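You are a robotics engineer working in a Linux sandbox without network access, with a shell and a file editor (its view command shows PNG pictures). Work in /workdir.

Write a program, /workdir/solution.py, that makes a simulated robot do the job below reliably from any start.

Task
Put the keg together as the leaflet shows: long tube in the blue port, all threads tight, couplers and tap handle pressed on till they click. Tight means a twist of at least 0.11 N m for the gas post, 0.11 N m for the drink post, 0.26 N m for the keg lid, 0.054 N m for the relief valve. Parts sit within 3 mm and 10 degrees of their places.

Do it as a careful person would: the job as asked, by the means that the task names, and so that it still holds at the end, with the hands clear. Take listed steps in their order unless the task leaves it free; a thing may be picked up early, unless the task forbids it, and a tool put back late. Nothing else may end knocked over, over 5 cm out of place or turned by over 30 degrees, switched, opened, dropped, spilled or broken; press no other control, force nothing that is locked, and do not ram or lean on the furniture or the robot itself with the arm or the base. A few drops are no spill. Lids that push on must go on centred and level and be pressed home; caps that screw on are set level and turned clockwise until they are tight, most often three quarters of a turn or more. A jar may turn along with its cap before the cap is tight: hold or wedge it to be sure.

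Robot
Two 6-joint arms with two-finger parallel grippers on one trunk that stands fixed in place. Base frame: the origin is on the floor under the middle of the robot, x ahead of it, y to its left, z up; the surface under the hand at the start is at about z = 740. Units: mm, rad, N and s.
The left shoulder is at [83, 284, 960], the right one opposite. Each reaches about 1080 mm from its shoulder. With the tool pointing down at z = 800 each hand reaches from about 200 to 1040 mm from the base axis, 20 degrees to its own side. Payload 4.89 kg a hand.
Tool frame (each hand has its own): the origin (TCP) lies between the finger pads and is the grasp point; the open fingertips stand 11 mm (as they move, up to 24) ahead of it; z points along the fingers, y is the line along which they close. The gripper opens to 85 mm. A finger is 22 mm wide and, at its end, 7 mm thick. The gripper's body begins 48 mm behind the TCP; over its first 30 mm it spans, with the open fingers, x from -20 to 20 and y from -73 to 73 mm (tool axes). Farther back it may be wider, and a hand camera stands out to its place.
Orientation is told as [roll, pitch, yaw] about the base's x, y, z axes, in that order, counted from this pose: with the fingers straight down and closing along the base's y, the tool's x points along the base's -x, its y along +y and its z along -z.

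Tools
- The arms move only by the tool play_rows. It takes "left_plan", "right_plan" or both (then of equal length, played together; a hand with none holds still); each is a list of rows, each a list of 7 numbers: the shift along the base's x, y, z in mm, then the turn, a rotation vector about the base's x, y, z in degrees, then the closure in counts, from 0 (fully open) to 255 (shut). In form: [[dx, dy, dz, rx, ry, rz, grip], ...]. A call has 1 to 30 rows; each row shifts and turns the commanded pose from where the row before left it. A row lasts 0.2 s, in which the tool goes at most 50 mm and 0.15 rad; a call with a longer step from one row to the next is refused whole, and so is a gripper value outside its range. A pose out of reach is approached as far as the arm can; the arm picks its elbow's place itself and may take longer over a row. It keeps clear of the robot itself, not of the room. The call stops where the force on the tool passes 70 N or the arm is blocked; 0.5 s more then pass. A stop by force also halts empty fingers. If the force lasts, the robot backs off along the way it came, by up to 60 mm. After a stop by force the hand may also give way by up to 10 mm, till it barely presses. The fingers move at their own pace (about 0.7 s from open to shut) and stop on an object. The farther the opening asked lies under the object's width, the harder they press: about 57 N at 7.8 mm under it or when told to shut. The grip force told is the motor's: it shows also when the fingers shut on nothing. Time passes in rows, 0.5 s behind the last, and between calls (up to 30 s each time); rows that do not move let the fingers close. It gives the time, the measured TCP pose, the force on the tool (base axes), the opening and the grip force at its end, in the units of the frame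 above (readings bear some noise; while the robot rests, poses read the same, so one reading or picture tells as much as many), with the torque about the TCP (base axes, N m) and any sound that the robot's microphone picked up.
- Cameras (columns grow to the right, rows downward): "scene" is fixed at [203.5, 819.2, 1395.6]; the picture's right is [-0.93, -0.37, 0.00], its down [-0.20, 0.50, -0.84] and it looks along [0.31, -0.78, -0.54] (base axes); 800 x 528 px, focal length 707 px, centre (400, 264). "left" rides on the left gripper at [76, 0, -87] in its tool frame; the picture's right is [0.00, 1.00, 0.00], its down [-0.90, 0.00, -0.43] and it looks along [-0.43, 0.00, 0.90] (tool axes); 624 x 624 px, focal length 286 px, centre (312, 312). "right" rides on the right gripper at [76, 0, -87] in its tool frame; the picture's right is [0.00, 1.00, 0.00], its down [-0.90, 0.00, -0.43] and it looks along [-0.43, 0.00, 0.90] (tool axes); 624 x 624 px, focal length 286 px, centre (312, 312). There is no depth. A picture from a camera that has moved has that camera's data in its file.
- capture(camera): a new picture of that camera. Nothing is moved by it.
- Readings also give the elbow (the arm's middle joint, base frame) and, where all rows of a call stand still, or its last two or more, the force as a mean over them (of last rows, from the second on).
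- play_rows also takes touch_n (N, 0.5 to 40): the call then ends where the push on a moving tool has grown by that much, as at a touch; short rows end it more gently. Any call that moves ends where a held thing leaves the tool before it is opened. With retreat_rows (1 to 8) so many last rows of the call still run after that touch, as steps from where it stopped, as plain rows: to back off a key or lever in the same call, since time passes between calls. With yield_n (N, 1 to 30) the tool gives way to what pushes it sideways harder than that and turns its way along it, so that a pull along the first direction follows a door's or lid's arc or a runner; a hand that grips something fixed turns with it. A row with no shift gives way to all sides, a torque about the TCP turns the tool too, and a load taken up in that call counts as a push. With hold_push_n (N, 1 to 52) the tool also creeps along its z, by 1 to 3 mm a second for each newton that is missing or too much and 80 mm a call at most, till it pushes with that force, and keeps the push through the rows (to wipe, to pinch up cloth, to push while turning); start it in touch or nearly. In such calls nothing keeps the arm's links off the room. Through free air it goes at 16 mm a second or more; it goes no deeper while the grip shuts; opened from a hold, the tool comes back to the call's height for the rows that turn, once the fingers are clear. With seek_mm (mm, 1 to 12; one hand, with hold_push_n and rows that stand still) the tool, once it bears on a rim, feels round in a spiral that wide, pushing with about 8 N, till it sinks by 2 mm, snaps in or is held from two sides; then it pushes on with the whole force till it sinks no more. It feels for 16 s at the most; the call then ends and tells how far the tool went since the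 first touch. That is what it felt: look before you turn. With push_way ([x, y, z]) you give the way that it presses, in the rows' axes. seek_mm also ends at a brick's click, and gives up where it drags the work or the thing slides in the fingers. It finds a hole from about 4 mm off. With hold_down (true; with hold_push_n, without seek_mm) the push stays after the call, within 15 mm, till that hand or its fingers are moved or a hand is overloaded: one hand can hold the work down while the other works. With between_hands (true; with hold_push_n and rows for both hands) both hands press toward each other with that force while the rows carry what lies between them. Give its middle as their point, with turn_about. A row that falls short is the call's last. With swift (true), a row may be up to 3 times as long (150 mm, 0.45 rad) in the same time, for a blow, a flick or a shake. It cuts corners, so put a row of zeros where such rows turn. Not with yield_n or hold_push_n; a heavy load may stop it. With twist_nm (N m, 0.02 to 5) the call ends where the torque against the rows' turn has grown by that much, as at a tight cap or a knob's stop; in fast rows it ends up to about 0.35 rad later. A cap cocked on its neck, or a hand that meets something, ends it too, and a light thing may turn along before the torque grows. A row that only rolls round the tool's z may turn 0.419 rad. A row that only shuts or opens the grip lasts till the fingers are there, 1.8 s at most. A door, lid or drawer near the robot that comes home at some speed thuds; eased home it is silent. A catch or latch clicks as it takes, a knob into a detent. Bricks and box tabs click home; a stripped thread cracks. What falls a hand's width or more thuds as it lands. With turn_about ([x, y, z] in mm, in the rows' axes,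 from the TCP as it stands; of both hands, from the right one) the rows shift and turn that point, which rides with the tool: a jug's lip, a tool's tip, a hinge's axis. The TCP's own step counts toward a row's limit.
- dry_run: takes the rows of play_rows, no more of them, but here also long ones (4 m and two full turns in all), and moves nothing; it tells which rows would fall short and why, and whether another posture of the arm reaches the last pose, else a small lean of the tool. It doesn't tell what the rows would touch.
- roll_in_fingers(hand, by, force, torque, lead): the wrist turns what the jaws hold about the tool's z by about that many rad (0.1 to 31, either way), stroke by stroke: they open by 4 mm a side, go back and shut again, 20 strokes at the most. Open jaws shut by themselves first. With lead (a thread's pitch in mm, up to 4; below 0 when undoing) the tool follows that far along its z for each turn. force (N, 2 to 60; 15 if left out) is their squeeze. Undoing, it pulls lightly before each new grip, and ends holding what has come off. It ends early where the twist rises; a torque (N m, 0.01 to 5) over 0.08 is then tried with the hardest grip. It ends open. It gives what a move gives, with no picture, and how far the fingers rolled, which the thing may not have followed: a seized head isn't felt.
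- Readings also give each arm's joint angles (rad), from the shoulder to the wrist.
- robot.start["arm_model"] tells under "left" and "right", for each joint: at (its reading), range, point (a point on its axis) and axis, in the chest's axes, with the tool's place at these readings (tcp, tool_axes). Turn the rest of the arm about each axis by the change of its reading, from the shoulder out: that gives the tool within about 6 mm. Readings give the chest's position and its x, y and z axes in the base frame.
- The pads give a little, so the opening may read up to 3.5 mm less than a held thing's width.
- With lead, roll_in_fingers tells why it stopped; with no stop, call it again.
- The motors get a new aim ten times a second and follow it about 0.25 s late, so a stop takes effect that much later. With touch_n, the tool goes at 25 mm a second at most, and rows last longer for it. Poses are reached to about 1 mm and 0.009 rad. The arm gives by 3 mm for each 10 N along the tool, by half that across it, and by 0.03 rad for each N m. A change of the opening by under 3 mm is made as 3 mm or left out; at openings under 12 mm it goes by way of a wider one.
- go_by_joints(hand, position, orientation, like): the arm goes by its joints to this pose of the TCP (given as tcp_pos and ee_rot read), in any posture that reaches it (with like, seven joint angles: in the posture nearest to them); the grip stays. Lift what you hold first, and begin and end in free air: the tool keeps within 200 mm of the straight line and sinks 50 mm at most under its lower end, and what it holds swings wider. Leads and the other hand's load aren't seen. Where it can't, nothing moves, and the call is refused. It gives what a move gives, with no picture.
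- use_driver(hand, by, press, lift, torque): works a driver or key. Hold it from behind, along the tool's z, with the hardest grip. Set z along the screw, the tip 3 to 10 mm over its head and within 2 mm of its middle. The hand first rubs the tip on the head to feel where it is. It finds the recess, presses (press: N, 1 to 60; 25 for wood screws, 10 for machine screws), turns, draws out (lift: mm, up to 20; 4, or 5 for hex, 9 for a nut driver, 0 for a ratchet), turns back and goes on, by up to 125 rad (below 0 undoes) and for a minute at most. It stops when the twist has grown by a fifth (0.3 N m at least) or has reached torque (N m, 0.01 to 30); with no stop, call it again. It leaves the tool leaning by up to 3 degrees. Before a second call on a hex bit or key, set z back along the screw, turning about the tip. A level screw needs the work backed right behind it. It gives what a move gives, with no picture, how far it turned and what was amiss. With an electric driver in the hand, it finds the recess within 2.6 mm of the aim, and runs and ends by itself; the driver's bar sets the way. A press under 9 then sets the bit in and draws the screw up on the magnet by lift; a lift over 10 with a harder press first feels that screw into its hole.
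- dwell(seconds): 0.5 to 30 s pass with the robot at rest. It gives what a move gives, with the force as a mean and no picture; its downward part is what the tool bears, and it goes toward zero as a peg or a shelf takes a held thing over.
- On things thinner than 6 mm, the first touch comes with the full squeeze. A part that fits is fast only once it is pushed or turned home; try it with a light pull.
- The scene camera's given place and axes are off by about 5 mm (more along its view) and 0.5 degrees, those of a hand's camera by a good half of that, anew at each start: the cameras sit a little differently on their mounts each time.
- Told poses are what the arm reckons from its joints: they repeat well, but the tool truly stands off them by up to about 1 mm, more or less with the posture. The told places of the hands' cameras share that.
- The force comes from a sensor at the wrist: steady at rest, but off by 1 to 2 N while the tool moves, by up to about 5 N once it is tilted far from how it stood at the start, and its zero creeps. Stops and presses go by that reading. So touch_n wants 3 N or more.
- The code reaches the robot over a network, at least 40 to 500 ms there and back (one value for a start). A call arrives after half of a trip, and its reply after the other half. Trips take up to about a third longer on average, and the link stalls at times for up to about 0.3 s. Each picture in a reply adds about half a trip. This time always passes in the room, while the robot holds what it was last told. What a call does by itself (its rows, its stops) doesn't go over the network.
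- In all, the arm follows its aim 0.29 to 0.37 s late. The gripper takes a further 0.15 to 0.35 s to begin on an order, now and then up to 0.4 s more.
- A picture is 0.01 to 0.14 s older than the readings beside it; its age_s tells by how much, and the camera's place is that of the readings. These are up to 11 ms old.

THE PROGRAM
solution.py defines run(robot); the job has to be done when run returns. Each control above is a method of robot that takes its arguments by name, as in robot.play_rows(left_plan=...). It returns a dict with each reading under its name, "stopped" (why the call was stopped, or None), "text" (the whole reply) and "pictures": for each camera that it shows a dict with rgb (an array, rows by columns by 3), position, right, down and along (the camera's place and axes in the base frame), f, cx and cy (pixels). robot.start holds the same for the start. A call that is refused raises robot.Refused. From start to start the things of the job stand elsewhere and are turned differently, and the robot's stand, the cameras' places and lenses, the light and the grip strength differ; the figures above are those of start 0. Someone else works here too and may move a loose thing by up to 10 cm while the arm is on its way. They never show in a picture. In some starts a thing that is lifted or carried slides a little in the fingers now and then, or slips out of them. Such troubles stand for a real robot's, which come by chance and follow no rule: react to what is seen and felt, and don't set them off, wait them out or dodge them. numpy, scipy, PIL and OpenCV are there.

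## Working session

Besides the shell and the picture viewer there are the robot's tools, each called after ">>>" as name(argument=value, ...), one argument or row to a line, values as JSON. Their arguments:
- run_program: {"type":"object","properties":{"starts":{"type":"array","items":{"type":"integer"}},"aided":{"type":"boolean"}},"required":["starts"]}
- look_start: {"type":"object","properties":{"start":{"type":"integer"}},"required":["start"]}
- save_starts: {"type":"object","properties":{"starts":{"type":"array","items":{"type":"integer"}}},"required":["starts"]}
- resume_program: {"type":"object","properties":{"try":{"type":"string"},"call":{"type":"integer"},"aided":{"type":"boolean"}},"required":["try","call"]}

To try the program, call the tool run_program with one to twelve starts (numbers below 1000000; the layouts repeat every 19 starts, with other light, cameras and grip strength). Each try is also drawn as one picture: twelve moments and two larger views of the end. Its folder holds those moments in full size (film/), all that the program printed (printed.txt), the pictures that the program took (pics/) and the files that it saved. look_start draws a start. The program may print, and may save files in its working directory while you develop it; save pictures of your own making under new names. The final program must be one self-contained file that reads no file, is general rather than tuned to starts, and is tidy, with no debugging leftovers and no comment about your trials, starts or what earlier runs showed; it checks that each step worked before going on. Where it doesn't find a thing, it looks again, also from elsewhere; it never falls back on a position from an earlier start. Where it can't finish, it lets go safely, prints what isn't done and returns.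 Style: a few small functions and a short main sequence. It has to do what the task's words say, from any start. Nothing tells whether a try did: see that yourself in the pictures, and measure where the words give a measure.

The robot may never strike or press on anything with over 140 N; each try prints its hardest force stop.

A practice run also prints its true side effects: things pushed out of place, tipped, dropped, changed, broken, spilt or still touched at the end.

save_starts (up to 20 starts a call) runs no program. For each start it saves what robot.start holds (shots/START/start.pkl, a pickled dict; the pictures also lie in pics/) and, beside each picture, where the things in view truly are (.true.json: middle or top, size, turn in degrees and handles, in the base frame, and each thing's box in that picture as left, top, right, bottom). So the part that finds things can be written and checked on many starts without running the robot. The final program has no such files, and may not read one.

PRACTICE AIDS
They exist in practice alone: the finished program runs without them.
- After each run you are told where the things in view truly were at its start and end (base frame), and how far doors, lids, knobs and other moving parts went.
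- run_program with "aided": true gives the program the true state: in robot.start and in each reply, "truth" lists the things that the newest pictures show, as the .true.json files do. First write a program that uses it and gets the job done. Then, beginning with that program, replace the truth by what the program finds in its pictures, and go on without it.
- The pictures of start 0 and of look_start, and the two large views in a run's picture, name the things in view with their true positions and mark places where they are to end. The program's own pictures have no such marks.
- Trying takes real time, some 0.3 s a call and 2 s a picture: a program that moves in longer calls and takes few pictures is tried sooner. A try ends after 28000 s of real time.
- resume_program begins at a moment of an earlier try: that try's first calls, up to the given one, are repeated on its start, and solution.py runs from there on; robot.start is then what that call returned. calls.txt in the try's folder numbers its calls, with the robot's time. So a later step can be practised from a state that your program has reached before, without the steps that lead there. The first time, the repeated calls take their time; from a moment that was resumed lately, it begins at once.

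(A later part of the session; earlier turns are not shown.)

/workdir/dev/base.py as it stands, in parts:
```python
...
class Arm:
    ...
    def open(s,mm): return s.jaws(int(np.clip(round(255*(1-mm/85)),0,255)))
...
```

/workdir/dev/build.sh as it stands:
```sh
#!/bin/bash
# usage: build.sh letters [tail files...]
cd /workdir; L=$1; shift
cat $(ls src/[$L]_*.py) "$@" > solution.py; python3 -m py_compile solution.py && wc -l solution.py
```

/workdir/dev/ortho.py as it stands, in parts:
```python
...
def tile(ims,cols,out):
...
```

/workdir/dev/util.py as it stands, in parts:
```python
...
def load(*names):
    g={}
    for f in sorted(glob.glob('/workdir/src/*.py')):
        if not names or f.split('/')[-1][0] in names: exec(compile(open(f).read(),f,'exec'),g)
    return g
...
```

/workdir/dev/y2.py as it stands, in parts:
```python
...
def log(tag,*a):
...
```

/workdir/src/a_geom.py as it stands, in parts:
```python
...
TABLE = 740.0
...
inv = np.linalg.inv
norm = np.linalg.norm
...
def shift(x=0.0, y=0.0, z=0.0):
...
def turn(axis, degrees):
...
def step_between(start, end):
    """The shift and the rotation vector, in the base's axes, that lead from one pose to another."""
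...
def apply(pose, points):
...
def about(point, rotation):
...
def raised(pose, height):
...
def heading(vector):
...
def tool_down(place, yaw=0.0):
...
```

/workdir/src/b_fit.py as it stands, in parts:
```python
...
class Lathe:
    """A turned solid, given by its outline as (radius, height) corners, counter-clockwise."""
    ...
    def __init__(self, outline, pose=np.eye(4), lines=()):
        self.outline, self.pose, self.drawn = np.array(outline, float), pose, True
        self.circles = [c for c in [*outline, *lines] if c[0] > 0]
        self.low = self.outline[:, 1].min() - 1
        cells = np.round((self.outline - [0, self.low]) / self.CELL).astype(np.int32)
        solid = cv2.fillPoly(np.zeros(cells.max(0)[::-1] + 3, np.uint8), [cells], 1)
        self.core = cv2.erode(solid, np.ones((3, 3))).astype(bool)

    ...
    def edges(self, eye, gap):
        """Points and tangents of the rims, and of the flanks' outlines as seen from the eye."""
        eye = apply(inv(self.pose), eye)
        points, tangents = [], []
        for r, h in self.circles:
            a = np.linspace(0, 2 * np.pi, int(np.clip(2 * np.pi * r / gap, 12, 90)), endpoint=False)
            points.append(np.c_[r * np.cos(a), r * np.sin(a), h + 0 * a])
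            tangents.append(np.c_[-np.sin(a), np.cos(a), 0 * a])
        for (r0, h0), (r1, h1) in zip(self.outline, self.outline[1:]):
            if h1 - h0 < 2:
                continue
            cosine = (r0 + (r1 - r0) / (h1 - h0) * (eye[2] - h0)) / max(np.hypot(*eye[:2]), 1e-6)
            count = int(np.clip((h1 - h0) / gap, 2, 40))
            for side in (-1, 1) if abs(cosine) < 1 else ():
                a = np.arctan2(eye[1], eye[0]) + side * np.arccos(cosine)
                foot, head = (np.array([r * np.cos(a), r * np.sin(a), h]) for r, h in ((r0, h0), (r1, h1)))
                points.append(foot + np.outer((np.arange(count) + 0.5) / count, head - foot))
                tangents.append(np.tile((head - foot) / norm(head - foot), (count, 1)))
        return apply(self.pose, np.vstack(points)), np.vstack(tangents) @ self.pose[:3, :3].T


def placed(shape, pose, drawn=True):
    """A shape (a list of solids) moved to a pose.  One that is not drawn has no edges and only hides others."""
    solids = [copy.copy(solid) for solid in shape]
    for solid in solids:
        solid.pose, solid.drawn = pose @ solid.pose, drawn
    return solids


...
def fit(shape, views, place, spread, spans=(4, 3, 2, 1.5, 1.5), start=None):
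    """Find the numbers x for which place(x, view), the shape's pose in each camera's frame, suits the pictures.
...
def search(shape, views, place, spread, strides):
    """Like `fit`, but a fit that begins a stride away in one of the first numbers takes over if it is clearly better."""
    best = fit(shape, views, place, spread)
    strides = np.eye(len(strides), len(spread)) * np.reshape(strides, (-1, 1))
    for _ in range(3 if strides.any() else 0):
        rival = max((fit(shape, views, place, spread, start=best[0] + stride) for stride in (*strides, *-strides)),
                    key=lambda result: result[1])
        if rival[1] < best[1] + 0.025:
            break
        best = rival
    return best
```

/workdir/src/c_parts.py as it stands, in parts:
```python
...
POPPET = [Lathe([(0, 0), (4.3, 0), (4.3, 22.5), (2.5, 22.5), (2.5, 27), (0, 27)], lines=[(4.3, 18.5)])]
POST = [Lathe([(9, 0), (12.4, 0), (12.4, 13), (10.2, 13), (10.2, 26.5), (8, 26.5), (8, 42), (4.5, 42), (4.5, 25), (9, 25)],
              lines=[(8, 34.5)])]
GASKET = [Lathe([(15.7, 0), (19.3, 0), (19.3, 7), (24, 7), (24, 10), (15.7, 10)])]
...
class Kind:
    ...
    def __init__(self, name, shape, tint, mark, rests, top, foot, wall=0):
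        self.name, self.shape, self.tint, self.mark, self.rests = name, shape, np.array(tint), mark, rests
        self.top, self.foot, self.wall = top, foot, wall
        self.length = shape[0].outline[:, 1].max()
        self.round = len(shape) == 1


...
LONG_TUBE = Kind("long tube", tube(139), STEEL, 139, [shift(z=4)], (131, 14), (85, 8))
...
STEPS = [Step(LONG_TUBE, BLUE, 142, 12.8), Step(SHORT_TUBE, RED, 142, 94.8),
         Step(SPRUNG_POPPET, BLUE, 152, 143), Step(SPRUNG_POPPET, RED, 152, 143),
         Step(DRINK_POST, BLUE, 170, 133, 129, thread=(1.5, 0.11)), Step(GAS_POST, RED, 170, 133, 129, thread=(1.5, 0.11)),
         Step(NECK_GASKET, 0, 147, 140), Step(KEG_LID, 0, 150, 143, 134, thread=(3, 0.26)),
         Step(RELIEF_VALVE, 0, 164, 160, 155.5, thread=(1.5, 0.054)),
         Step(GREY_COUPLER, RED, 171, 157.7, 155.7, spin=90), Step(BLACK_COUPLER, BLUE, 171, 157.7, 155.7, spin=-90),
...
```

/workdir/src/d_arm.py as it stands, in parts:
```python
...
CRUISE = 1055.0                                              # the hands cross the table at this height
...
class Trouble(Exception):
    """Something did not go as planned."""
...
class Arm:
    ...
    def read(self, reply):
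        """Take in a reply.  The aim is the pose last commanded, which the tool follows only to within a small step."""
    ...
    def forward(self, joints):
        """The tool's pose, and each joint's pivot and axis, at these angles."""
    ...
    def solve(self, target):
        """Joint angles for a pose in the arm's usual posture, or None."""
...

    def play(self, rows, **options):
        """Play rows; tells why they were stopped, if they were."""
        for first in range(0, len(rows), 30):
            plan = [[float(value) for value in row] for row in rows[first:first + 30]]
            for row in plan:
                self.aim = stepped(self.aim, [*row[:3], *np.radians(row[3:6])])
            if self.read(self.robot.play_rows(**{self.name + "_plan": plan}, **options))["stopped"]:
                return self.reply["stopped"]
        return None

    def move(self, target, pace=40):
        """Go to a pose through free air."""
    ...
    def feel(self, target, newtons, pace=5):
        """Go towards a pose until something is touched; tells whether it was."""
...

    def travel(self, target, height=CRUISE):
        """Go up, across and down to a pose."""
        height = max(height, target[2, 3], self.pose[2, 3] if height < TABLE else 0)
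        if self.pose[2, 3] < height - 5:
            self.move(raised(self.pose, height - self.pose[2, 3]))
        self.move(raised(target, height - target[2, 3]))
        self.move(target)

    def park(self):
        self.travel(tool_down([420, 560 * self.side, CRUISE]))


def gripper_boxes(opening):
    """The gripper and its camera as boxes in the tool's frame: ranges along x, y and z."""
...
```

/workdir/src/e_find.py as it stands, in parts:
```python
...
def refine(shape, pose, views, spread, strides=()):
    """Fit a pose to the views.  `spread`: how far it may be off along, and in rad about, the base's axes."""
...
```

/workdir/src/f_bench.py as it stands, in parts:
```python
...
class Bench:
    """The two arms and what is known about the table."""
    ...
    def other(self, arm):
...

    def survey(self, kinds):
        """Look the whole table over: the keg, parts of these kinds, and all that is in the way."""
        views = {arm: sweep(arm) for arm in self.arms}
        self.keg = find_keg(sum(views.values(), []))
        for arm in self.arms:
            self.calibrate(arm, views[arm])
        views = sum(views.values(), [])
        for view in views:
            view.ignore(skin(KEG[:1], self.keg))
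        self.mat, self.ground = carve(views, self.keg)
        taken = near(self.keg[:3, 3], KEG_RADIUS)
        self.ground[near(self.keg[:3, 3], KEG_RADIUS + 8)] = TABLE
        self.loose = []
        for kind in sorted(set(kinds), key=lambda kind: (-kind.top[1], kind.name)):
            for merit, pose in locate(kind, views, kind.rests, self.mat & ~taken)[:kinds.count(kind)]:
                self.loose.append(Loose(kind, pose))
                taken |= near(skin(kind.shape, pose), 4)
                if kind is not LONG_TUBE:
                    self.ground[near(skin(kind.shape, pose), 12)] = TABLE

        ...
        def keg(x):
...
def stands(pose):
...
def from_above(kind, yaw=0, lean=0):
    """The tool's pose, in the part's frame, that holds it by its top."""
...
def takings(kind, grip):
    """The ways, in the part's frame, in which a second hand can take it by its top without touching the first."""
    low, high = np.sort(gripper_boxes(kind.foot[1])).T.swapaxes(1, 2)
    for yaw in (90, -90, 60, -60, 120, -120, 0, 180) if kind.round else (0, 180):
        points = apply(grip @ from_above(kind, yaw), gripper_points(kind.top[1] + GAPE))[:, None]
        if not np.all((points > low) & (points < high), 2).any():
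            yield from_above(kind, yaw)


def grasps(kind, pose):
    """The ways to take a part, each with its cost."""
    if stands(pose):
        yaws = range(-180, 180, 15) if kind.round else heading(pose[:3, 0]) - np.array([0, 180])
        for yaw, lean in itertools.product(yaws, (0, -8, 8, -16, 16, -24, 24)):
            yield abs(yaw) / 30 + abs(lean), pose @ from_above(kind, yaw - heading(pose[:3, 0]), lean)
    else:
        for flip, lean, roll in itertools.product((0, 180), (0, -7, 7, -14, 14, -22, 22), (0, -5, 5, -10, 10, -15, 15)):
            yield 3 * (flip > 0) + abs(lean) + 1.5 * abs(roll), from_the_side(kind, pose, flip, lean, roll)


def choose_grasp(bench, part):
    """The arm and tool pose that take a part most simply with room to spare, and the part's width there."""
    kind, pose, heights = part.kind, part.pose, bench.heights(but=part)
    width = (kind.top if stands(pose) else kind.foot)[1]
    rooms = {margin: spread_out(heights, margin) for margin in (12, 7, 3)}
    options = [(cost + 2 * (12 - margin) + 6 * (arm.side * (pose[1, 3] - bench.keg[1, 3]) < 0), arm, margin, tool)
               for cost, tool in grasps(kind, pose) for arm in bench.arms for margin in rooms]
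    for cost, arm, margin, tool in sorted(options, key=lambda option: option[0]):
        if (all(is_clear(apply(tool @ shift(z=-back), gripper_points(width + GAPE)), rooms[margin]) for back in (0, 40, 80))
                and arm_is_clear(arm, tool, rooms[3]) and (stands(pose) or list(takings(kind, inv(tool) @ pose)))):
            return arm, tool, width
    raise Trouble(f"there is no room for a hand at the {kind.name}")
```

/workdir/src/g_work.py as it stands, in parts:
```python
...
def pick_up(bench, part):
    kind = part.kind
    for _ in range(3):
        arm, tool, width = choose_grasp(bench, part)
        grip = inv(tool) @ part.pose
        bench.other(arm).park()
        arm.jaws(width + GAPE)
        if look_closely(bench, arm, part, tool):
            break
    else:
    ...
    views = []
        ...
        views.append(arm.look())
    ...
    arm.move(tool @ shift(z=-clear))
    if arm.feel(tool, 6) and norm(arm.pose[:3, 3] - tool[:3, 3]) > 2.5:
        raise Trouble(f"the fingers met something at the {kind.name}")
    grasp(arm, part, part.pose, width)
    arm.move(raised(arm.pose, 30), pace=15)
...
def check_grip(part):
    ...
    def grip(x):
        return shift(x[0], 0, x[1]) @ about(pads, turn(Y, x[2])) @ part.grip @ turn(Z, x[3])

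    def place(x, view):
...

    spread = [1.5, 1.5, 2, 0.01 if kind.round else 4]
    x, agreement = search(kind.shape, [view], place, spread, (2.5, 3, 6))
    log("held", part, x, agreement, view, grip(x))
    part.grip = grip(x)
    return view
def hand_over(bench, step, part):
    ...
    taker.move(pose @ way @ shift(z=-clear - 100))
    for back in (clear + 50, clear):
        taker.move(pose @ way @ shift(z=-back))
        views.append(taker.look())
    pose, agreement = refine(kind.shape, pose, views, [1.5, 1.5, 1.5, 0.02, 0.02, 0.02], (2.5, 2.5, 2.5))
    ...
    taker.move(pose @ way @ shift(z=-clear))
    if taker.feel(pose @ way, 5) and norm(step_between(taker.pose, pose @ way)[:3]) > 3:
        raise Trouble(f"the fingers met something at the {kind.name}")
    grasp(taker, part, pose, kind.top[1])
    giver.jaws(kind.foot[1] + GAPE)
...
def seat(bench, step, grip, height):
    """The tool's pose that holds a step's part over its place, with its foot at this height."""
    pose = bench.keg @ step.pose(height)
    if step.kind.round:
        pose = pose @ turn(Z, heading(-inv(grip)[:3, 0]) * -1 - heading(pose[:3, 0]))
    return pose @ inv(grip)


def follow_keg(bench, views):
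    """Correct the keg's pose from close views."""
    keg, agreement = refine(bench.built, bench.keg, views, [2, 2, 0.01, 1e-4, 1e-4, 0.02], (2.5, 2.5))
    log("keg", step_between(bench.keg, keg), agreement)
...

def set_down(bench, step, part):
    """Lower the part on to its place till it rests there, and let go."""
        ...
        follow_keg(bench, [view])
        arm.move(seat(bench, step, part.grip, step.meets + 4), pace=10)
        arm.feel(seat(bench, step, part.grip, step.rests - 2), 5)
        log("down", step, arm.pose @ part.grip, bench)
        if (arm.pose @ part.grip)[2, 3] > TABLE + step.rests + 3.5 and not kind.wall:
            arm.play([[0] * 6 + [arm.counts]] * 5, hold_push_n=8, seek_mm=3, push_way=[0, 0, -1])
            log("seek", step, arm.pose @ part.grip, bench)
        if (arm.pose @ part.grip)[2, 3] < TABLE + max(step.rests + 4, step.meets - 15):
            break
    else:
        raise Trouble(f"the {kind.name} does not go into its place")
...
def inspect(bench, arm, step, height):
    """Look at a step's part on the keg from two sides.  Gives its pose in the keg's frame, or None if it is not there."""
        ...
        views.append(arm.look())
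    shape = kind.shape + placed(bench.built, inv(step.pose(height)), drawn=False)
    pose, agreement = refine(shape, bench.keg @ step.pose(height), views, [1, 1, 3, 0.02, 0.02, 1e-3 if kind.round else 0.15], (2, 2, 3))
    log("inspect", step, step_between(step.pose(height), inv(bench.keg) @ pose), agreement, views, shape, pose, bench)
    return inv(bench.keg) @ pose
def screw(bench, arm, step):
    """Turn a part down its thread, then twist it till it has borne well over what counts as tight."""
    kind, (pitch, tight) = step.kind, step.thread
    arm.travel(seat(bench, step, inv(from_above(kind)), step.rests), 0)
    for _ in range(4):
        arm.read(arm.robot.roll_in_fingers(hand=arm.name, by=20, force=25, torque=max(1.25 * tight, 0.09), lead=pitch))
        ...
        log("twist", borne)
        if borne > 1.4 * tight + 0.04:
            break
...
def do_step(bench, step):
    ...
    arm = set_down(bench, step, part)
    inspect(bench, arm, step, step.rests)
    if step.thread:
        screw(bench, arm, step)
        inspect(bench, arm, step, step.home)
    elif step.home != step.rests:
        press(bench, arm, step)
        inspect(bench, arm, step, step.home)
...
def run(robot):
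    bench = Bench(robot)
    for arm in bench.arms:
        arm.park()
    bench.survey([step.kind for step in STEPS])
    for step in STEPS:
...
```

```bash
cd /workdir; for s in 0 6 7 8; do echo "== $s"; grep -v "^ *File\|^    \(self\|arm\|~\|do_\|try\|raise\)" runs/018_start$s/log.txt | tail -22 | cut -c1-200; done
```

```text
== 0
#385 t794 twist 0.12
#386 t796 twist 0.12
#387 t798 twist 0.15
#388 t799 twist 0.2
#401 t815 inspect gas post [-0.5  -0.48  1.18  0.45 -0.66 -0.  ] 0.37 T [-62.1  -0.2] z[129. 171.] tilt 0 yaw 97.0
#414 t838 close gasket [0.53] [0.39 0.25 0.15]
#416 t839 pre gasket 0.61 [0.45 0.24 0.17]
#418 t841 pre gasket 0.57 [0.47 0.14 0.13]
#420 t845 grasp gasket left w 10.9 gf 31.8 lean 0
#426 t854 held gasket [-0.02 -2.13 -0.4   0.  ] 0.55 [ 0.33  0.12 -1.99] tilt 0.5 T [465.0, -10.0, 907.0] z[162. 172.] tilt 0 yaw 167.0
#426 t854 keg [ 0.14 -0.21 -0.  ] 0.44
#428 t857 down gasket [-0.01 -0.57  5.93]
#430 t858 held gasket [-0.06 -2.34 -1.89 -0.  ] 0.45 [ 1.08 -0.84 -2.74] tilt 2.0 T [466.0, -11.0, 907.0] z[160. 175.] tilt 6 yaw 167.0
#430 t858 keg [ 0.01  0.42 -0.  ] 0.45
#432 t862 down gasket [0.14 0.12 7.44]
#434 t863 held gasket [-0.27 -0.22 -1.17 -0.  ] 0.47 [ 0.31 -0.96 -2.52] tilt 1.3 T [466.0, -11.0, 905.0] z[157. 173.] tilt 7 yaw 167.0
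#434 t863 keg [ 0.07 -0.09  0.05] 0.45
#436 t867 down gasket [-0.18 -0.24  5.45]
Traceback (most recent call last):
<run_path>.Trouble: the gasket does not go into its place

== 6
#227 t392 keg [-2.08 -0.29 -0.25] 0.47
#231 t398 down poppet [0.51 0.48 0.22]
#240 t409 inspect poppet [ 0.94 -0.51  1.44  0.49 -0.15  0.  ] 0.55 T [-61.4   0.7] z[143. 170.] tilt 0 yaw -6.0
#248 t420 close drink post [0.06] [ 0.02  0.76 -0.1 ]
#250 t422 pre drink post 0.32 [ 0.5   0.83 -0.08]
#252 t423 pre drink post 0.32 [ 0.62  0.79 -0.04]
#254 t428 grasp drink post left w 26.9 gf 33.5 lean 0
#264 t448 held drink post [-1.39 -0.06 -1.39  0.  ] 0.37 [-0.09  0.34 -0.6 ] tilt 43.5 T [535.0, -132.0, 1069.0] z[306. 353.] tilt 45 yaw 89.0
#271 t457 offer drink post [ 0.4   0.13  0.77  1.41 -0.58 -0.55] 0.39 [-0.4   0.62 -0.98]
#274 t463 grasp drink post right w 22.1 gf 50.7 lean 45
#283 t479 held drink post [ 0.11  0.46 -0.9   0.  ] 0.34 [-0.37 -0.16 -1.9 ] tilt 1.0 T [544.0, -180.0, 943.0] z[181. 224.] tilt 1 yaw 89.0
#283 t479 keg [1.8  0.1  0.23] 0.47
#285 t483 down drink post [-0.12 -0.21  9.54]
   #286 play_rows the right tool went since the first touch: [-1.9, -8.1, -0.1] stopped in row 5 (right hand): it sank and bears again, or is held from two sides; the commanded pose is now the measure
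#286 t491 seek drink post [ 7.98 -3.67  2.54]
#294 t502 inspect drink post [-0.59 -0.07  1.14  0.37 -0.11 -0.  ] 0.20 T [70.3 -2.6] z[133. 175.] tilt 0 yaw 84.0
   #298 play_rows stops so far: 1, the hardest at 70 N stopped in row 1 (right hand): the force on the tool passed its limit at 70 N (the readings are from after the stop); the commanded pose is now t
Traceback (most recent call last):
<run_path>.Trouble: the right arm was stopped: stopped in row 1 (right hand): the force on the tool passed its limit at 70 N (the readings are from after the stop); the commanded pose is now the measu

== 7
#365 t660 twist 0.19
#366 t661 twist 0.18
#367 t663 twist 0.31
#375 t672 inspect drink post [ 0.1  -0.13  0.11  0.11  0.54  0.  ] 0.35 T [61.9 -0.6] z[129. 171.] tilt 0 yaw -90.0
#384 t685 close gas post [0.11] [ 2.05  1.35 -0.11]
#386 t687 pre gas post 0.41 [ 1.74  1.51 -0.11]
#389 t689 pre gas post 0.38 [ 1.83  1.76 -0.21]
#391 t693 grasp gas post left w 26.5 gf 29.3 lean 0
#397 t702 held gas post [-0.69  0.43 -0.85  0.  ] 0.39 [0.55 0.61 0.11] tilt 44.0 T [511.0, -1.0, 1069.0] z[306. 352.] tilt 45 yaw 90.0
#404 t710 offer gas post [-0.86  1.4   0.96  1.06 -0.34 -0.33] 0.41 [ 1.46 -0.48 -0.54]
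#407 t715 grasp gas post right w 22.0 gf 48.4 lean 45
#420 t732 held gas post [-0.63 -0.05 -1.18  0.  ] 0.30 [ 0.49  0.49 -2.81] tilt 1.4 T [519.0, 75.0, 943.0] z[182. 225.] tilt 1 yaw 91.0
#420 t732 keg [-0.57  1.12  0.12] 0.43
#422 t736 down gas post [0.3  0.39 9.24]
   #423 play_rows the right tool went since the first touch: [-4.6, 8.4, -0.2]
#423 t747 seek gas post [-7.95 -5.8   2.53]
#431 t756 inspect gas post [ 0.46 -0.68  0.78  0.42 -0.08  0.  ] 0.15 T [-70.2  -5. ] z[133. 175.] tilt 0 yaw 89.0
Traceback (most recent call last):
<run_path>.Trouble: the right arm fell short of its goal

== 8
#308 t440 inspect drink post [ 0.04 -1.08 -3.61  1.27  0.93  0.  ] 0.25 T [68.1 -4.7] z[133. 175.] tilt 0 yaw 89.0
   #314 roll_in_fingers fingers rolled: 17.802 strokes: 7
   #315 roll_in_fingers fingers rolled: 1.379 strokes: 3 stopped: the twist at the wrist rose to the torque asked for
#320 t547 twist 0.17
#321 t549 twist 0.18
#322 t550 twist 0.19
#323 t552 twist 0.19
#324 t553 twist 0.19
#325 t555 twist 0.18
#326 t556 twist 0.19
#327 t558 twist 0.35
#335 t567 inspect drink post [ 0.99 -1.83  1.12  1.18  0.34 -0.  ] 0.38 T [63.1 -4. ] z[129. 171.] tilt 0 yaw 77.0
   #341 play_rows right hand out of reach, approached as far as the arm can: row 2 (row 2: the arm would meet the other arm; short by 31.0 mm and 0.0 rad)
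   #342 play_rows right hand out of reach, approached as far as the arm can: row 1 (row 1: the arm would meet the other arm; short by 32.0 mm and 0.0 rad)
   #343 play_rows right hand out of reach, approached as far as the arm can: row 1 (row 1: the arm would meet the other arm; short by 32.0 mm and 0.0 rad)
Traceback (most recent call last):
<run_path>.Trouble: the right arm fell short of its goal
```

```bash
cd /workdir; python3 dev/mont.py view/a.png 4 0.9 0 $(ls runs/018_start0/o*gasket*.jpg | sed -n '2,4p') $(ls runs/018_start0/o*held_gas_post*.jpg | tail -1) $(ls runs/018_start0/o*insp_gas_post*.jpg | tail -2) $(ls runs/018_start0/o*insp_poppet*.jpg | tail -1) $(ls runs/018_start0/o*held_poppet*.jpg | tail -1)
cat > dev/u4.py <<'EOF'
from util import *
g=load(); globals().update({k:v for k,v in g.items() if k[0]!='_'})
P,T,S=pickle.load(open('/workdir/runs/018_start8/data.pkl','rb'))
class Rb: start=S
a=Arm(Rb,'left'); print(np.degrees(a.limits))
for p in ((261,240),(220,240),(200,200),(240,280),(200,120)):
  print(p,[(yaw,None if (j:=a.solve(tool_down([*p,765],yaw))) is None else np.degrees(j).round()) for yaw in (34,-146)])
EOF
cd dev; python3 u4.py
```

```text
[[-170.  170.]
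 [ -95.  112.]
 [   2.  164.]
 [ -66.  273.]
 [-170.  170.]
 [-175.  175.]]
(261, 240) [(34, array([ 12.,   4., 160., 164.,  90.,  46.])), (-146, array([  12.,    4.,  160.,  164.,   90., -134.]))]
(220, 240) [(34, None), (-146, None)]
(200, 200) [(34, None), (-146, None)]
(240, 280) [(34, None), (-146, None)]
(200, 120) [(34, array([ 41.,  10., 151., 161.,  90.,  75.])), (-146, array([  41.,   10.,  151.,  161.,   90., -105.]))]
```

View /workdir/view/a.png

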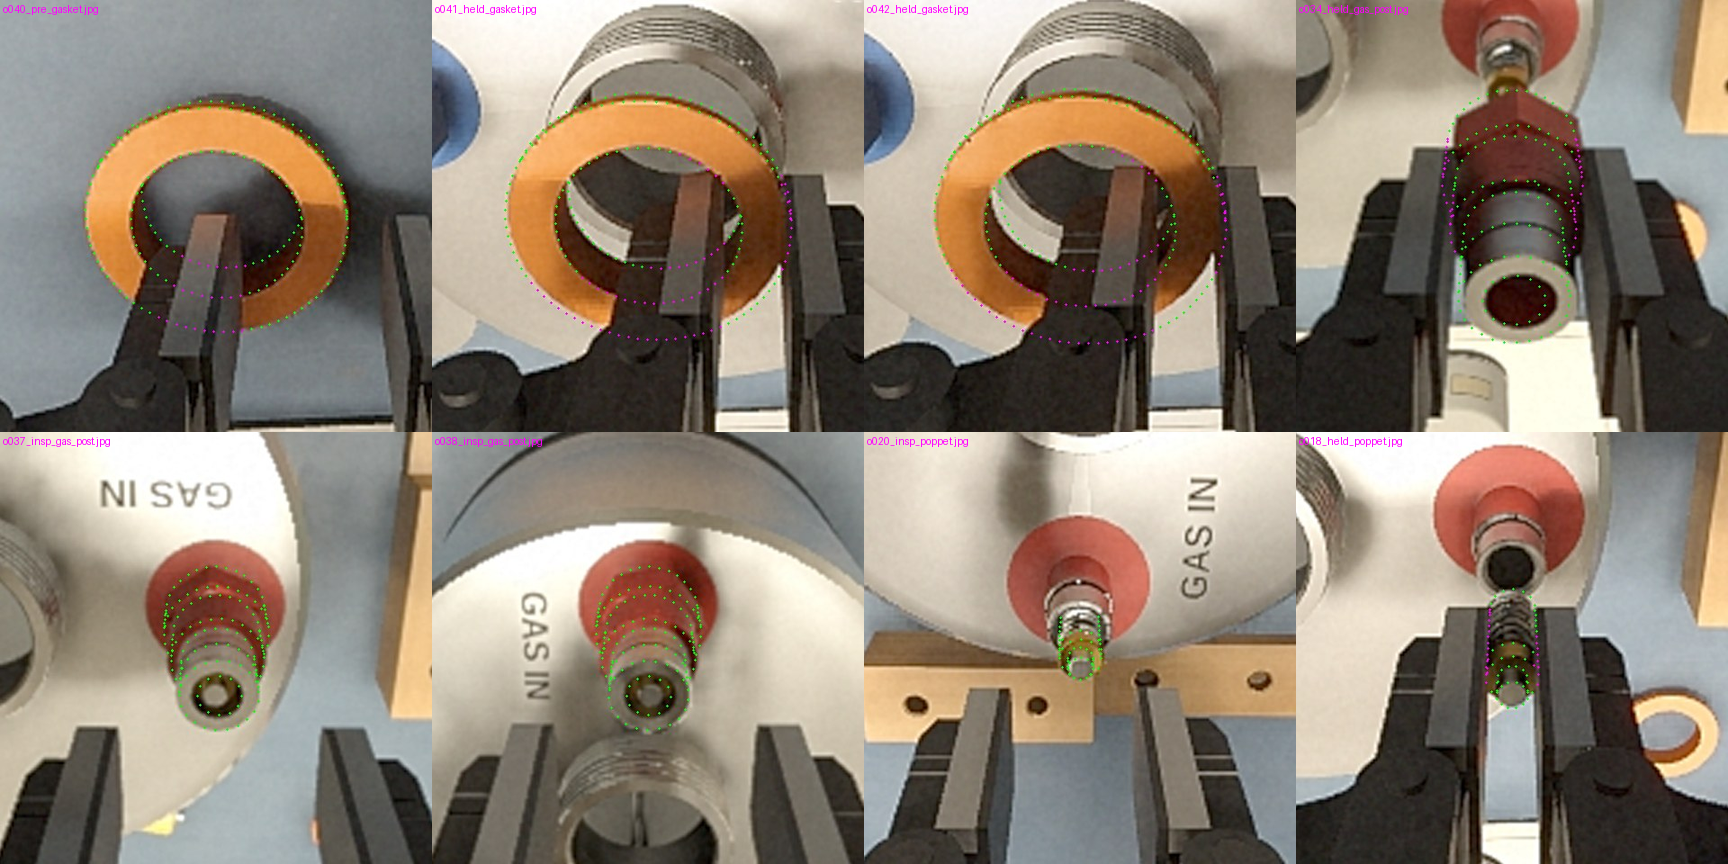

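```bash
cd /workdir; cat > dev/y3.py <<'EOF'
def run(robot):
    b=Bench(robot); L,R=b.arms
    for a in b.arms: a.park()
    def test(a,T):
        rows=[];p=a.aim
        for q in (raised(T,CRUISE-T[2,3]),T):
            d=step_between(p,q); rows.append([*map(float,d[:3]),*map(float,np.degrees(d[3:])),0]); p=q
        r=robot.dry_run(**{a.name+'_plan':rows}); print(a.name,T[:3,3],round(heading(-T[:3,0])),a.solve(T) is not None,{k:v for k,v in r.items() if k!='pictures'})
    test(L,tool_down([250,232,765],34)); test(L,tool_down([400,232,765],34)); test(R,tool_down([250,232,765],34))
    test(L,tool_down([200,0,765],0)); test(L,tool_down([400,0,765],179)); test(L,tool_down([400,0,765],-150)); test(R,tool_down([400,0,765],150))
EOF
dev/build.sh a-f dev/y3.py; python3 - <<'EOF'
import json
d=json.load(open('/workdir/shots/0/pics/000_left.true.json'))
for t in (d if isinstance(d,list) else d['things'])[:13]: print(t['name'],t.get('size'))
EOF
```

```text
800 solution.py
small keg [177.0, 177.0, 147.0]
short gas tube [14.0, 14.0, 57.0]
sprung poppet [9.0, 9.0, 27.0]
long dip tube [14.0, 14.0, 139.0]
sprung poppet [9.0, 9.0, 27.0]
neck gasket [48.0, 48.0, 10.0]
gas post [23.0, 27.0, 42.0]
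gas coupler [31.0, 46.0, 44.0]
drink post [23.0, 27.0, 42.0]
tap coupler [31.0, 66.0, 55.0]
keg lid [57.0, 57.0, 30.0]
relief valve [20.0, 20.0, 25.0]
tap handle [22.0, 22.0, 52.0]
```

>>> run_program(
  starts=[8],
  aided=true,
)

```text
start 8: the program ran to its end; ended at 6 s after 9 calls; force stops 0; side effects: none; picture: runs/019_start8/film.png
truly, at the start (base frame, mm): small keg middle [417.0, -15.0, 813.0], turned -82.0 degrees; short gas tube middle [544.0, 92.0, 769.0], turned -18.0 degrees; sprung poppet middle [328.0, 232.0, 753.0], turned 74.0 degrees; long dip tube middle [481.0, 130.0, 813.0], turned -92.0 degrees; sprung poppet middle [284.0, 8.0, 753.0], turned 8.0 degrees; neck gasket middle [435.0, -188.0, 745.0], turned 101.0 degrees; gas post middle [261.0, 240.0, 751.0], turned 34.0 degrees; gas coupler middle [344.0, -192.0, 753.0], turned -26.0 degrees; drink post middle [473.0, 217.0, 751.0], turned 85.0 degrees; tap coupler middle [238.0, -70.0, 750.0], turned -50.0 degrees; keg lid middle [237.0, 117.0, 755.0], turned 153.0 degrees; relief valve middle [262.0, -142.0, 750.0], turned 104.0 degrees; tap handle middle [248.0, 17.0, 750.0], turned 171.0 degrees; end panel middle [450.0, -336.0, 844.0], turned -90.0 degrees; enamel tray middle [460.0, 455.0, 750.0], turned -90.0 degrees; end panel middle [450.0, -372.0, 844.0], turned -90.0 degrees
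truly, at the end (base frame, mm): small keg middle [417.0, -15.0, 813.0], turned -82.0 degrees; short gas tube middle [544.0, 92.0, 769.0], turned -18.0 degrees; sprung poppet middle [328.0, 232.0, 753.0], turned 74.0 degrees; long dip tube middle [481.0, 130.0, 813.0], turned -92.0 degrees; neck gasket middle [435.0, -188.0, 745.0], turned 101.0 degrees; gas post middle [261.0, 240.0, 751.0], turned 34.0 degrees; gas coupler middle [344.0, -192.0, 753.0], turned -26.0 degrees; drink post middle [473.0, 217.0, 751.0], turned 85.0 degrees; keg lid middle [237.0, 117.0, 755.0], turned 153.0 degrees; end panel middle [450.0, -372.0, 844.0], turned -90.0 degrees; side slat middle [390.0, -444.0, 771.0], turned 0.0 degrees; carrier base middle [395.0, -605.0, 746.0], turned -90.0 degrees; handle knob middle [500.0, -545.0, 750.0], turned -90.0 degrees; end panel middle [450.0, -336.0, 844.0], turned -90.0 degrees; side slat middle [390.0, -408.0, 771.0], turned 0.0 degrees; enamel tray middle [460.0, 455.0, 750.0], turned -90.0 degrees
', 'centre': [395.0, -605.0, 746.0], 'size': [216.0, 92.0, 12.0], 'yaw': -90.0, 'tilt': 0, 'foot_top_z': [740.0, 752.0]}]}
right [400.   0. 765.] 150 True {'stopped': None, 'text': 'every row is in reach', 'every row is in reach': '', 'truth': [{'name': 'small keg', 'centre': [417.0, -15.0, 813.0], 'size': [177.0, 177.0, 147.0], 'yaw': -82.0, 'tilt': 0, 'foot_top_z': [740.0, 887.0]}, {'name': 'short gas tube', 'centre': [544.0, 92.0, 769.0], 'size': [14.0, 14.0, 57.0], 'yaw': -18.0, 'tilt': 0, 'foot_top_z': [740.0, 797.0]}, {'name': 'sprung poppet', 'centre': [328.0, 232.0, 753.0], 'size': [9.0, 9.0, 27.0], 'yaw': 74.0, 'tilt': 0, 'foot_top_z': [740.0, 767.0]}, {'name': 'long dip tube', 'centre': [481.0, 130.0, 813.0], 'size': [14.0, 14.0, 139.0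], 'yaw': -92.0, 'tilt': 0, 'foot_top_z': [744.0, 883.0]}, {'name': 'sprung poppet', 'centre': [284.0, 8.0, 753.0], 'size': [9.0, 9.0, 27.0], 'yaw': 8.0, 'tilt': 0, 'foot_top_z': [740.0, 767.0]}, {'name': 'neck gasket', 'centre': [435.0, -188.0, 745.0], 'size': [48.0, 48.0, 10.0], 'yaw': 101.0, 'tilt': 0, 'foot_top_z': [740.0, 750.0]}, {'name': 'gas post', 'centre': [261.0, 240.0, 751.0], 'size': [23.0, 27.0, 42.0], 'yaw': 34.0, 'tilt': 93, 'foot_top_z': [739.0, 764.0]}, {'name': 'gas coupler', 'centre': [344.0, -192.0, 753.0], 'size': [31.0, 46.0, 44.0], 'yaw': -26.0, 'tilt': 94, 'foot_top_z': [730.0, 775.0]}, {'name': 'drink post', 'centre': [473.0, 217.0, 751.0], 'size': [23.0, 27.0, 42.0], 'yaw': 85.0, 'tilt': 93, 'foot_top_z': [739.0, 764.0]}, {'name': 'tap coupler', 'centre': [238.0, -70.0, 750.0], 'size': [31.0, 66.0, 55.0], 'yaw': -50.0, 'tilt': 95, 'foot_top_z': [725.0, 775.0]}, {'name': 'keg lid', 'centre': [237.0, 117.0, 755.0], 'size': [57.0, 57.0, 30.0], 'yaw': 153.0, 'tilt': 0, 'foot_top_z': [740.0, 770.0]}, {'name': 'relief valve', 'centre': [262.0, -142.0, 750.0], 'size': [20.0, 20.0, 25.0], 'yaw': 104.0, 'tilt': 90, 'foot_top_z': [740.0, 760.0]}, {'name': 'tap handle', 'centre': [248.0, 17.0, 750.0], 'size': [22.0, 22.0, 52.0], 'yaw': 171.0, 'tilt': 87, 'foot_top_z': [734.0, 766.0]}, {'name': 'end panel', 'centre': [450.0, -372.0, 844.0], 'size': [6.0, 90.0, 197.0], 'yaw': -90.0, 'tilt': 0, 'foot_top_z': [746.0, 943.0]}, {'name': 'side slat', 'centre': [390.0, -444.0, 771.0], 'size': [216.0, 6.0, 50.0], 'yaw': 0.0, 'tilt': 0, 'foot_top_z': [746.0, 796.0]}, {'name': 'carrier base', 'centre': [395.0, -605.0, 746.0], 'size': [216.0, 92.0, 12.0], 'yaw': -90.0, 'tilt': 0, 'foot_top_z': [740.0, 752.0]}]}
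```

```bash
cd /workdir; sed "s/'truth.*//" runs/019_start8/printed.txt | cut -c1-420
```

```text
left [250. 232. 765.] 34 True {'stopped': None, 'text': "left hand would fall short: row 2 (row 2: the arm would meet the robot's body; short by 24.0 mm and 0.0 rad; no clear posture reaches the last pose from here; it does with the tool turned by [-0.209, -0.14, 0.0] rad about the base axes)", 'left hand would fall short': "row 2 (row 2: the arm would meet the robot's body; short by 24.0 mm and 0.0 rad; no clear pos
left [400. 232. 765.] 34 True {'stopped': None, 'text': 'every row is in reach', 'every row is in reach': '', 
right [250. 232. 765.] 34 True {'stopped': None, 'text': 'right hand would fall short: row 2 (row 2: the arm would meet the other arm; short by 276.0 mm and 0.0 rad; another posture of the arm reaches the last pose)', 'right hand would fall short': 'row 2 (row 2: the arm would meet the other arm; short by 276.0 mm and 0.0 rad; another posture of the arm reaches the last pose)', 
left [200.   0. 765.] 0 True {'stopped': None, 'text': 'every row is in reach', 'every row is in reach': '', 
left [400.   0. 765.] 179 True {'stopped': None, 'text': 'left hand would fall short: row 1, 2 (row 1: joint 6 at its end (1 is at the shoulder); short by 95.0 mm and 0.541 rad; another posture of the arm reaches the last pose)', 'left hand would fall short': 'row 1, 2 (row 1: joint 6 at its end (1 is at the shoulder); short by 95.0 mm and 0.541 rad; another posture of the arm reaches the last pose)', 
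left [400.   0. 765.] -150 True {'stopped': None, 'text': 'every row is in reach', 'every row is in reach': '', 
right [400.   0. 765.] 150 True {'stopped': None, 'text': 'every row is in reach', 'every row is in reach': '', 
```

```bash
cd /workdir; python3 - <<'EOF'
def edit(f,*pairs):
    s=open('/workdir/src/'+f).read()
    for a,b in zip(pairs[::2],pairs[1::2]):
        assert a in s,(f,a)
        s=s.replace(a,b)
    open('/workdir/src/'+f,'w').write(s)
edit('b_fit.py','''def placed(shape''','''class Nut(Lathe):
    """A six-sided ring with one of its flats towards x."""

    def __init__(self, bore, flat, height):
        super().__init__([(bore, 0), (flat, 0), (flat, height), (bore, height)])
        a = np.radians(np.arange(30, 400, 60))
        low, high = (np.c_[np.cos(a), np.sin(a), 0 * a] * flat / np.cos(a[0]) + [0, 0, z] for z in (0, height))
        self.lines = [*zip(low, low[1:]), *zip(high, high[1:]), *zip(low[1:], high[1:])]
        self.circles, self.flanks = [(bore, 0)], []

    def edges(self, eye, gap):
        points, tangents = ([a] for a in super().edges(eye, gap))
        for start, end in apply(self.pose, self.lines):
            points.append(np.linspace(start, end, int(norm(end - start) / gap) + 3)[1:-1])
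            tangents.append(np.tile((end - start) / norm(end - start), (len(points[-1]), 1)))
        return np.vstack(points), np.vstack(tangents)


def placed(shape''',
'''        self.low = self''','''        self.flanks = [(a, b) for a, b in zip(outline, outline[1:]) if b[1] - a[1] >= 2]
        self.low = self''',
'''in zip(self.outline, self.outline[1:]):
            if h1 - h0 < 2:
                continue
''','''in self.flanks:
''',
'''    strides = np.eye(len(strides), len(spread)) * np.reshape(strides, (-1, 1))
    for _ in range(3 if strides.any() else 0):
        rival = max((fit(shape, views, place, spread, start=best[0] + stride) for stride in (*strides, *-strides)),
                    key=lambda result: result[1])
''','''    strides = [sign * size * way for size, way in zip(strides, np.eye(len(spread))) if size for sign in (-1, 1)]
    for _ in range(3 if strides else 0):
        rival = max((fit(shape, views, place, spread, start=best[0] + stride) for stride in strides), key=lambda r: r[1])
''')
edit('c_parts.py','''POST = [Lathe([(9, 0), (12.4, 0), (12.4, 13), (10.2, 13), (10.2, 26.5), (8, 26.5), (8, 42), (4.5, 42), (4.5, 25), (9, 25)],
              lines=[(8, 34.5)])]''','''POST = [Lathe([(9, 13), (10.2, 13), (10.2, 26.5), (8, 26.5), (8, 42), (4.5, 42), (4.5, 25), (9, 25)], lines=[(8, 34.5)]),
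        Nut(9, 11.5, 13)]''',
'''        self.round = len(shape) == 1
''','''        self.round, self.spouted = len(shape) == 1, len(shape) > 1 and not isinstance(shape[1], Nut)
''')
edit('f_bench.py',"if kind.round else (0, 180):","if not kind.spouted else (0, 180):",
"range(-180, 180, 15) if kind.round else heading(pose[:3, 0]) - np.array([0, 180])","heading(pose[:3, 0]) - np.array([0, 180]) if kind.spouted else range(-180, 180, 15)",
"6 * (arm.side * (pose[1, 3] - bench.keg[1, 3]) < 0)","max(0, -arm.side * pose[1, 3] / 8)",
"and (stands(pose) or list(takings(kind, inv(tool) @ pose)))):","and (stands(pose) or list(takings(kind, inv(tool) @ pose)))\n                and arm.can_travel(tool)):")
edit('d_arm.py','''    def play(self''','''    def can_travel(self, target):
        """Whether the way across and down to a pose is in reach and clear of the robot itself."""
        above = raised(target, max(0, CRUISE - target[2, 3]))
        goal = self.solve(above)
        if goal is None:
            return False
        midway = self.forward((self.joints + goal) / 2)[0]
        midway[:3, 3] = (self.aim + above)[:3, 3] / 2
        steps = [step_between(a, b) for a, b in itertools.pairwise([self.aim, midway, above, target])]
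        rows = [[*step[:3].tolist(), *np.degrees(step[3:]).tolist(), self.counts] for step in steps]
        return "fall short" not in self.robot.dry_run(**{self.name + "_plan": rows})["text"]

    def play(self''',
'''    def travel(self, target, height=CRUISE):
        """Go up, across and down to a pose."""
        height = max(height, target[2, 3], self.pose[2, 3] if height < TABLE else 0)
        if self.pose[2, 3] < height - 5:
            self.move(raised(self.pose, height - self.pose[2, 3]))
''','''    def lower(self, target, what, pace=5):
        """Go to a pose close to things, touching nothing."""
        if self.feel(target, 6, pace) and norm(self.pose[:3, 3] - target[:3, 3]) > 2.5:
            raise Trouble(f"the fingers met something at the {what}")

    def travel(self, target, height=CRUISE):
        """Go up to a height, across and down to a pose."""
        height = max(height, target[2, 3], self.pose[2, 3])
        self.move(raised(self.aim, height - self.aim[2, 3]))
''')
edit('g_work.py',
'''    for _ in range(3):
        arm, tool, width = choose_grasp(bench, part)
        grip = inv(tool) @ part.pose
        bench.other(arm).park()
''','''    for _ in range(3):
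        bench.park()
        arm, tool, width = choose_grasp(bench, part)
        grip = inv(tool) @ part.pose
''',
'''    if arm.feel(tool, 6) and norm(arm.pose[:3, 3] - tool[:3, 3]) > 2.5:
        raise Trouble(f"the fingers met something at the {kind.name}")
''','''    arm.lower(tool, kind.name)
''',
'''    if taker.feel(pose @ way, 5) and norm(step_between(taker.pose, pose @ way)[:3]) > 3:
        raise Trouble(f"the fingers met something at the {kind.name}")
''','''    taker.lower(pose @ way, kind.name)
''',
'''        return shift(x[0], 0, x[1]) @ about(pads, turn(Y, x[2])) @ part.grip @ turn(Z, x[3])
''','''        return shift(*x[:3]) @ about(pads, turn(Y, x[3])) @ part.grip @ turn(Z, x[4])
''',
'''    spread = [1.5, 1.5, 2, 0.01 if kind.round else 4]
    x, agreement = search(kind.shape, [view], place, spread, (2.5, 3, 6))
    log("held", part, x, agreement, view, grip(x))
''','''    spin = 0.01 if kind.round else 4
    x, agreement = search(kind.shape, [view], place, [1, 1, 0.01, 1, spin], (1.5, 1.5))
    slid, better = search(kind.shape, [view], place, [3, 1, 3, 5, spin], (2.5, 0, 3, 6))
    log("slid", slid, better)
    if better > agreement + 0.05 and (abs(slid[2]) > 2.5 or abs(slid[3] - x[3]) > 3):
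        x, agreement = slid, better
    log("held", part, x, agreement, view, grip(x))
''',
'''    for back in (clear + 50, clear):
        taker.move(pose @ way @ shift(z=-back))
''','''    for aside, back in ((45, clear + 50), (0, clear)):
        taker.move(pose @ way @ shift(-aside, 0, -back))
''',
'''    if step.kind.round:
        pose = pose @ turn(Z, heading(-inv(grip)[:3, 0]) * -1 - heading(pose[:3, 0]))
''','''    if not step.kind.spouted:
        pose = pose @ turn(Z, -heading(-(pose @ inv(grip))[:3, 0]))
''',
'''    for _ in range(3):
        arm.travel(seat(bench, step, part.grip, step.meets + 15), max(CRUISE, arm.pose[2, 3]) if _ == 0 else 0)
''','''    for height in (CRUISE, 0):
        arm.travel(seat(bench, step, part.grip, step.meets + 15), height)
''',
'''        arm.move(seat(bench, step, part.grip, step.meets + 4), pace=10)
        arm.feel(seat(bench, step, part.grip, step.rests - 2), 5)
        log("down", step, arm.pose @ part.grip, bench)
        if (arm.pose @ part.grip)[2, 3] > TABLE + step.rests + 3.5 and not kind.wall:
            arm.play([[0] * 6 + [arm.counts]] * 5, hold_push_n=8, seek_mm=3, push_way=[0, 0, -1])
            log("seek", step, arm.pose @ part.grip, bench)
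        if (arm.pose @ part.grip)[2, 3] < TABLE + max(step.rests + 4, step.meets - 15):
            break
''','''        if peck(bench, step, part) < max(step.rests + 4.5, step.meets - 15):
            break
''',
'''def set_down(''','''def peck(bench, step, part):
    """Feel down to the part's rest; where it catches on a rim, try a little to each side.  Gives the height reached."""
    arm, height = part.arm, step.meets + 2
    for radius, angle in [(0, 0), *itertools.product((0.9, 1.8), (0, 180, 60, 240, 120, 300))]:
        aside = shift(*apply(turn(Z, angle), radius * X))
        arm.move(aside @ seat(bench, step, part.grip, height + 2), pace=10)
        arm.feel(aside @ seat(bench, step, part.grip, step.rests - 2), 4, pace=2)
        height = (arm.pose @ part.grip)[2, 3] - TABLE
        log("down", step, arm.pose @ part.grip, bench)
        if height < step.rests + (4.5 if part.kind.wall else 3):
            break
    return height


def set_down(''',
'''    shape = kind.shape + placed(bench.built, inv(step.pose(height)), drawn=False)
    pose, agreement = refine(shape, bench.keg @ step.pose(height), views, [1, 1, 3, 0.02, 0.02, 1e-3 if kind.round else 0.15], (2, 2, 3))
''','''    follow_keg(bench, views, placed(kind.shape, step.pose(height), drawn=False))
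    shape, spin = kind.shape + placed(bench.built, inv(step.pose(height)), drawn=False), 0 if kind.round else 0.3
    pose, agreement = refine(shape, bench.keg @ step.pose(height), views, [1, 1, 3, 0.02, 0.02, spin + 1e-3], (0, 0, 3, 0, 0, spin))
''',
'''def follow_keg(bench, views):''','''def follow_keg(bench, views, screen=()):''',
"refine(bench.built, bench.keg, views,","refine([*bench.built, *screen], bench.keg, views,",
'''    arm.travel(seat(bench, step, inv(from_above(kind)), step.rests), 0)
''','''    arm.travel(seat(bench, step, inv(from_above(kind)), step.rests + kind.length - kind.top[0] + 6), 0)
    arm.lower(seat(bench, step, inv(from_above(kind)), step.rests), kind.name)
''',
"1.4 * tight + 0.04","1.3 * tight + 0.025",
'''        inspect(bench, arm, step, step.home)
    bench.built += placed(step.kind.shape, step.pose(step.home))
''','''        pose = inspect(bench, arm, step, step.home)
    bench.built += placed(step.kind.shape, shift(step.x, 0, step.home) @ turn(Z, heading(pose[:3, 0])))
''',
'''    inspect(bench, arm, step, step.rests)
    if step.thread:
        screw(bench, arm, step)
        inspect''','''    pose = inspect(bench, arm, step, step.rests)
    if step.thread:
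        screw(bench, arm, step)
        pose = inspect''',
'''    for arm in bench.arms:
        arm.park()
''','''    bench.park()
''')
edit('f_bench.py','''    def survey(self''','''    def park(self):
        for arm in self.arms:
            arm.park()

    def survey(self''')
EOF
dev/build.sh a-g dev/y_common.py dev/y2.py; cd dev; python3 u3.py; python3 - <<'EOF'
from util import *
g=load(); globals().update({k:v for k,v in g.items() if k[0]!='_'})
class B: keg=shift(465,0,740)@turn(Z,-91)
for yaw,lean in((0,0),(40,0),(-120,16)):
    T=seat(B,STEPS[0],inv(from_above(LONG_TUBE,yaw,lean)),10); print(heading(-T[:3,0]),T[:3,3])
EOF
```

```text
1146 solution.py
[238, 242, 248, 250, 256, 258]
[(0.135, array([405.49,  95.76]), 120)]
[(0.053, array([407.78,  92.12]), 120)]
[(0.126, array([406.49,  94.76]), 120)]
[(0.049, array([407.97,  92.06]), 121)]
-3.421768773114898e-17 [463.92 -62.09 904.94]
-2.040688271235498e-15 [463.92 -62.09 904.94]
-4.400306127384766e-15 [469.69 -62.09 904.13]
```

View /workdir/view/a.png

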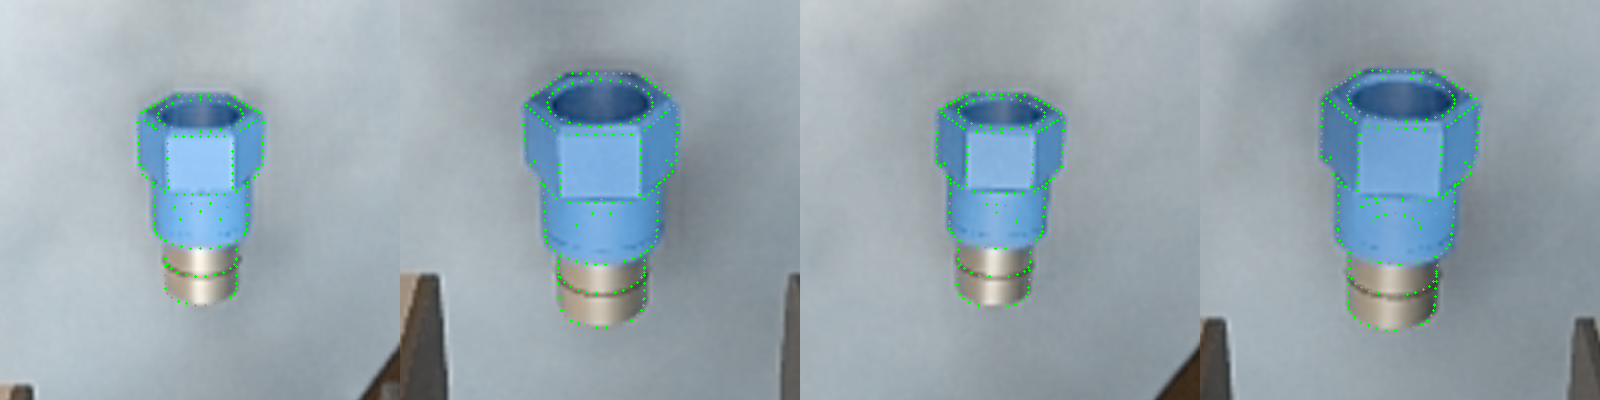

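```bash
cd /workdir; cat > dev/ed.py <<'EOF'
def edit(f,*pairs):
    f=f if '/' in f else '/workdir/src/'+f
    s=open(f).read()
    for a,b in zip(pairs[::2],pairs[1::2]):
        assert a in s,(f,a)
        s=s.replace(a,b)
    open(f,'w').write(s)
EOF
cd dev; python3 - <<'EOF'
from ed import edit
edit('c_parts.py','[(9, 13), (10.2, 13), (10.2, 26.5), (8, 26.5), (8, 42), (4.5, 42), (4.5, 25), (9, 25)]','[(0, 14), (10.3, 14), (10.3, 26.5), (8, 26.5), (8, 42), (4.5, 42), (4.5, 30), (0, 30)]','Nut(9, 11.5, 13)','Nut(9, 11.6, 14)')
EOF
cd ..; dev/build.sh a-g dev/y_common.py dev/y2.py
```

```text
1146 solution.py
```

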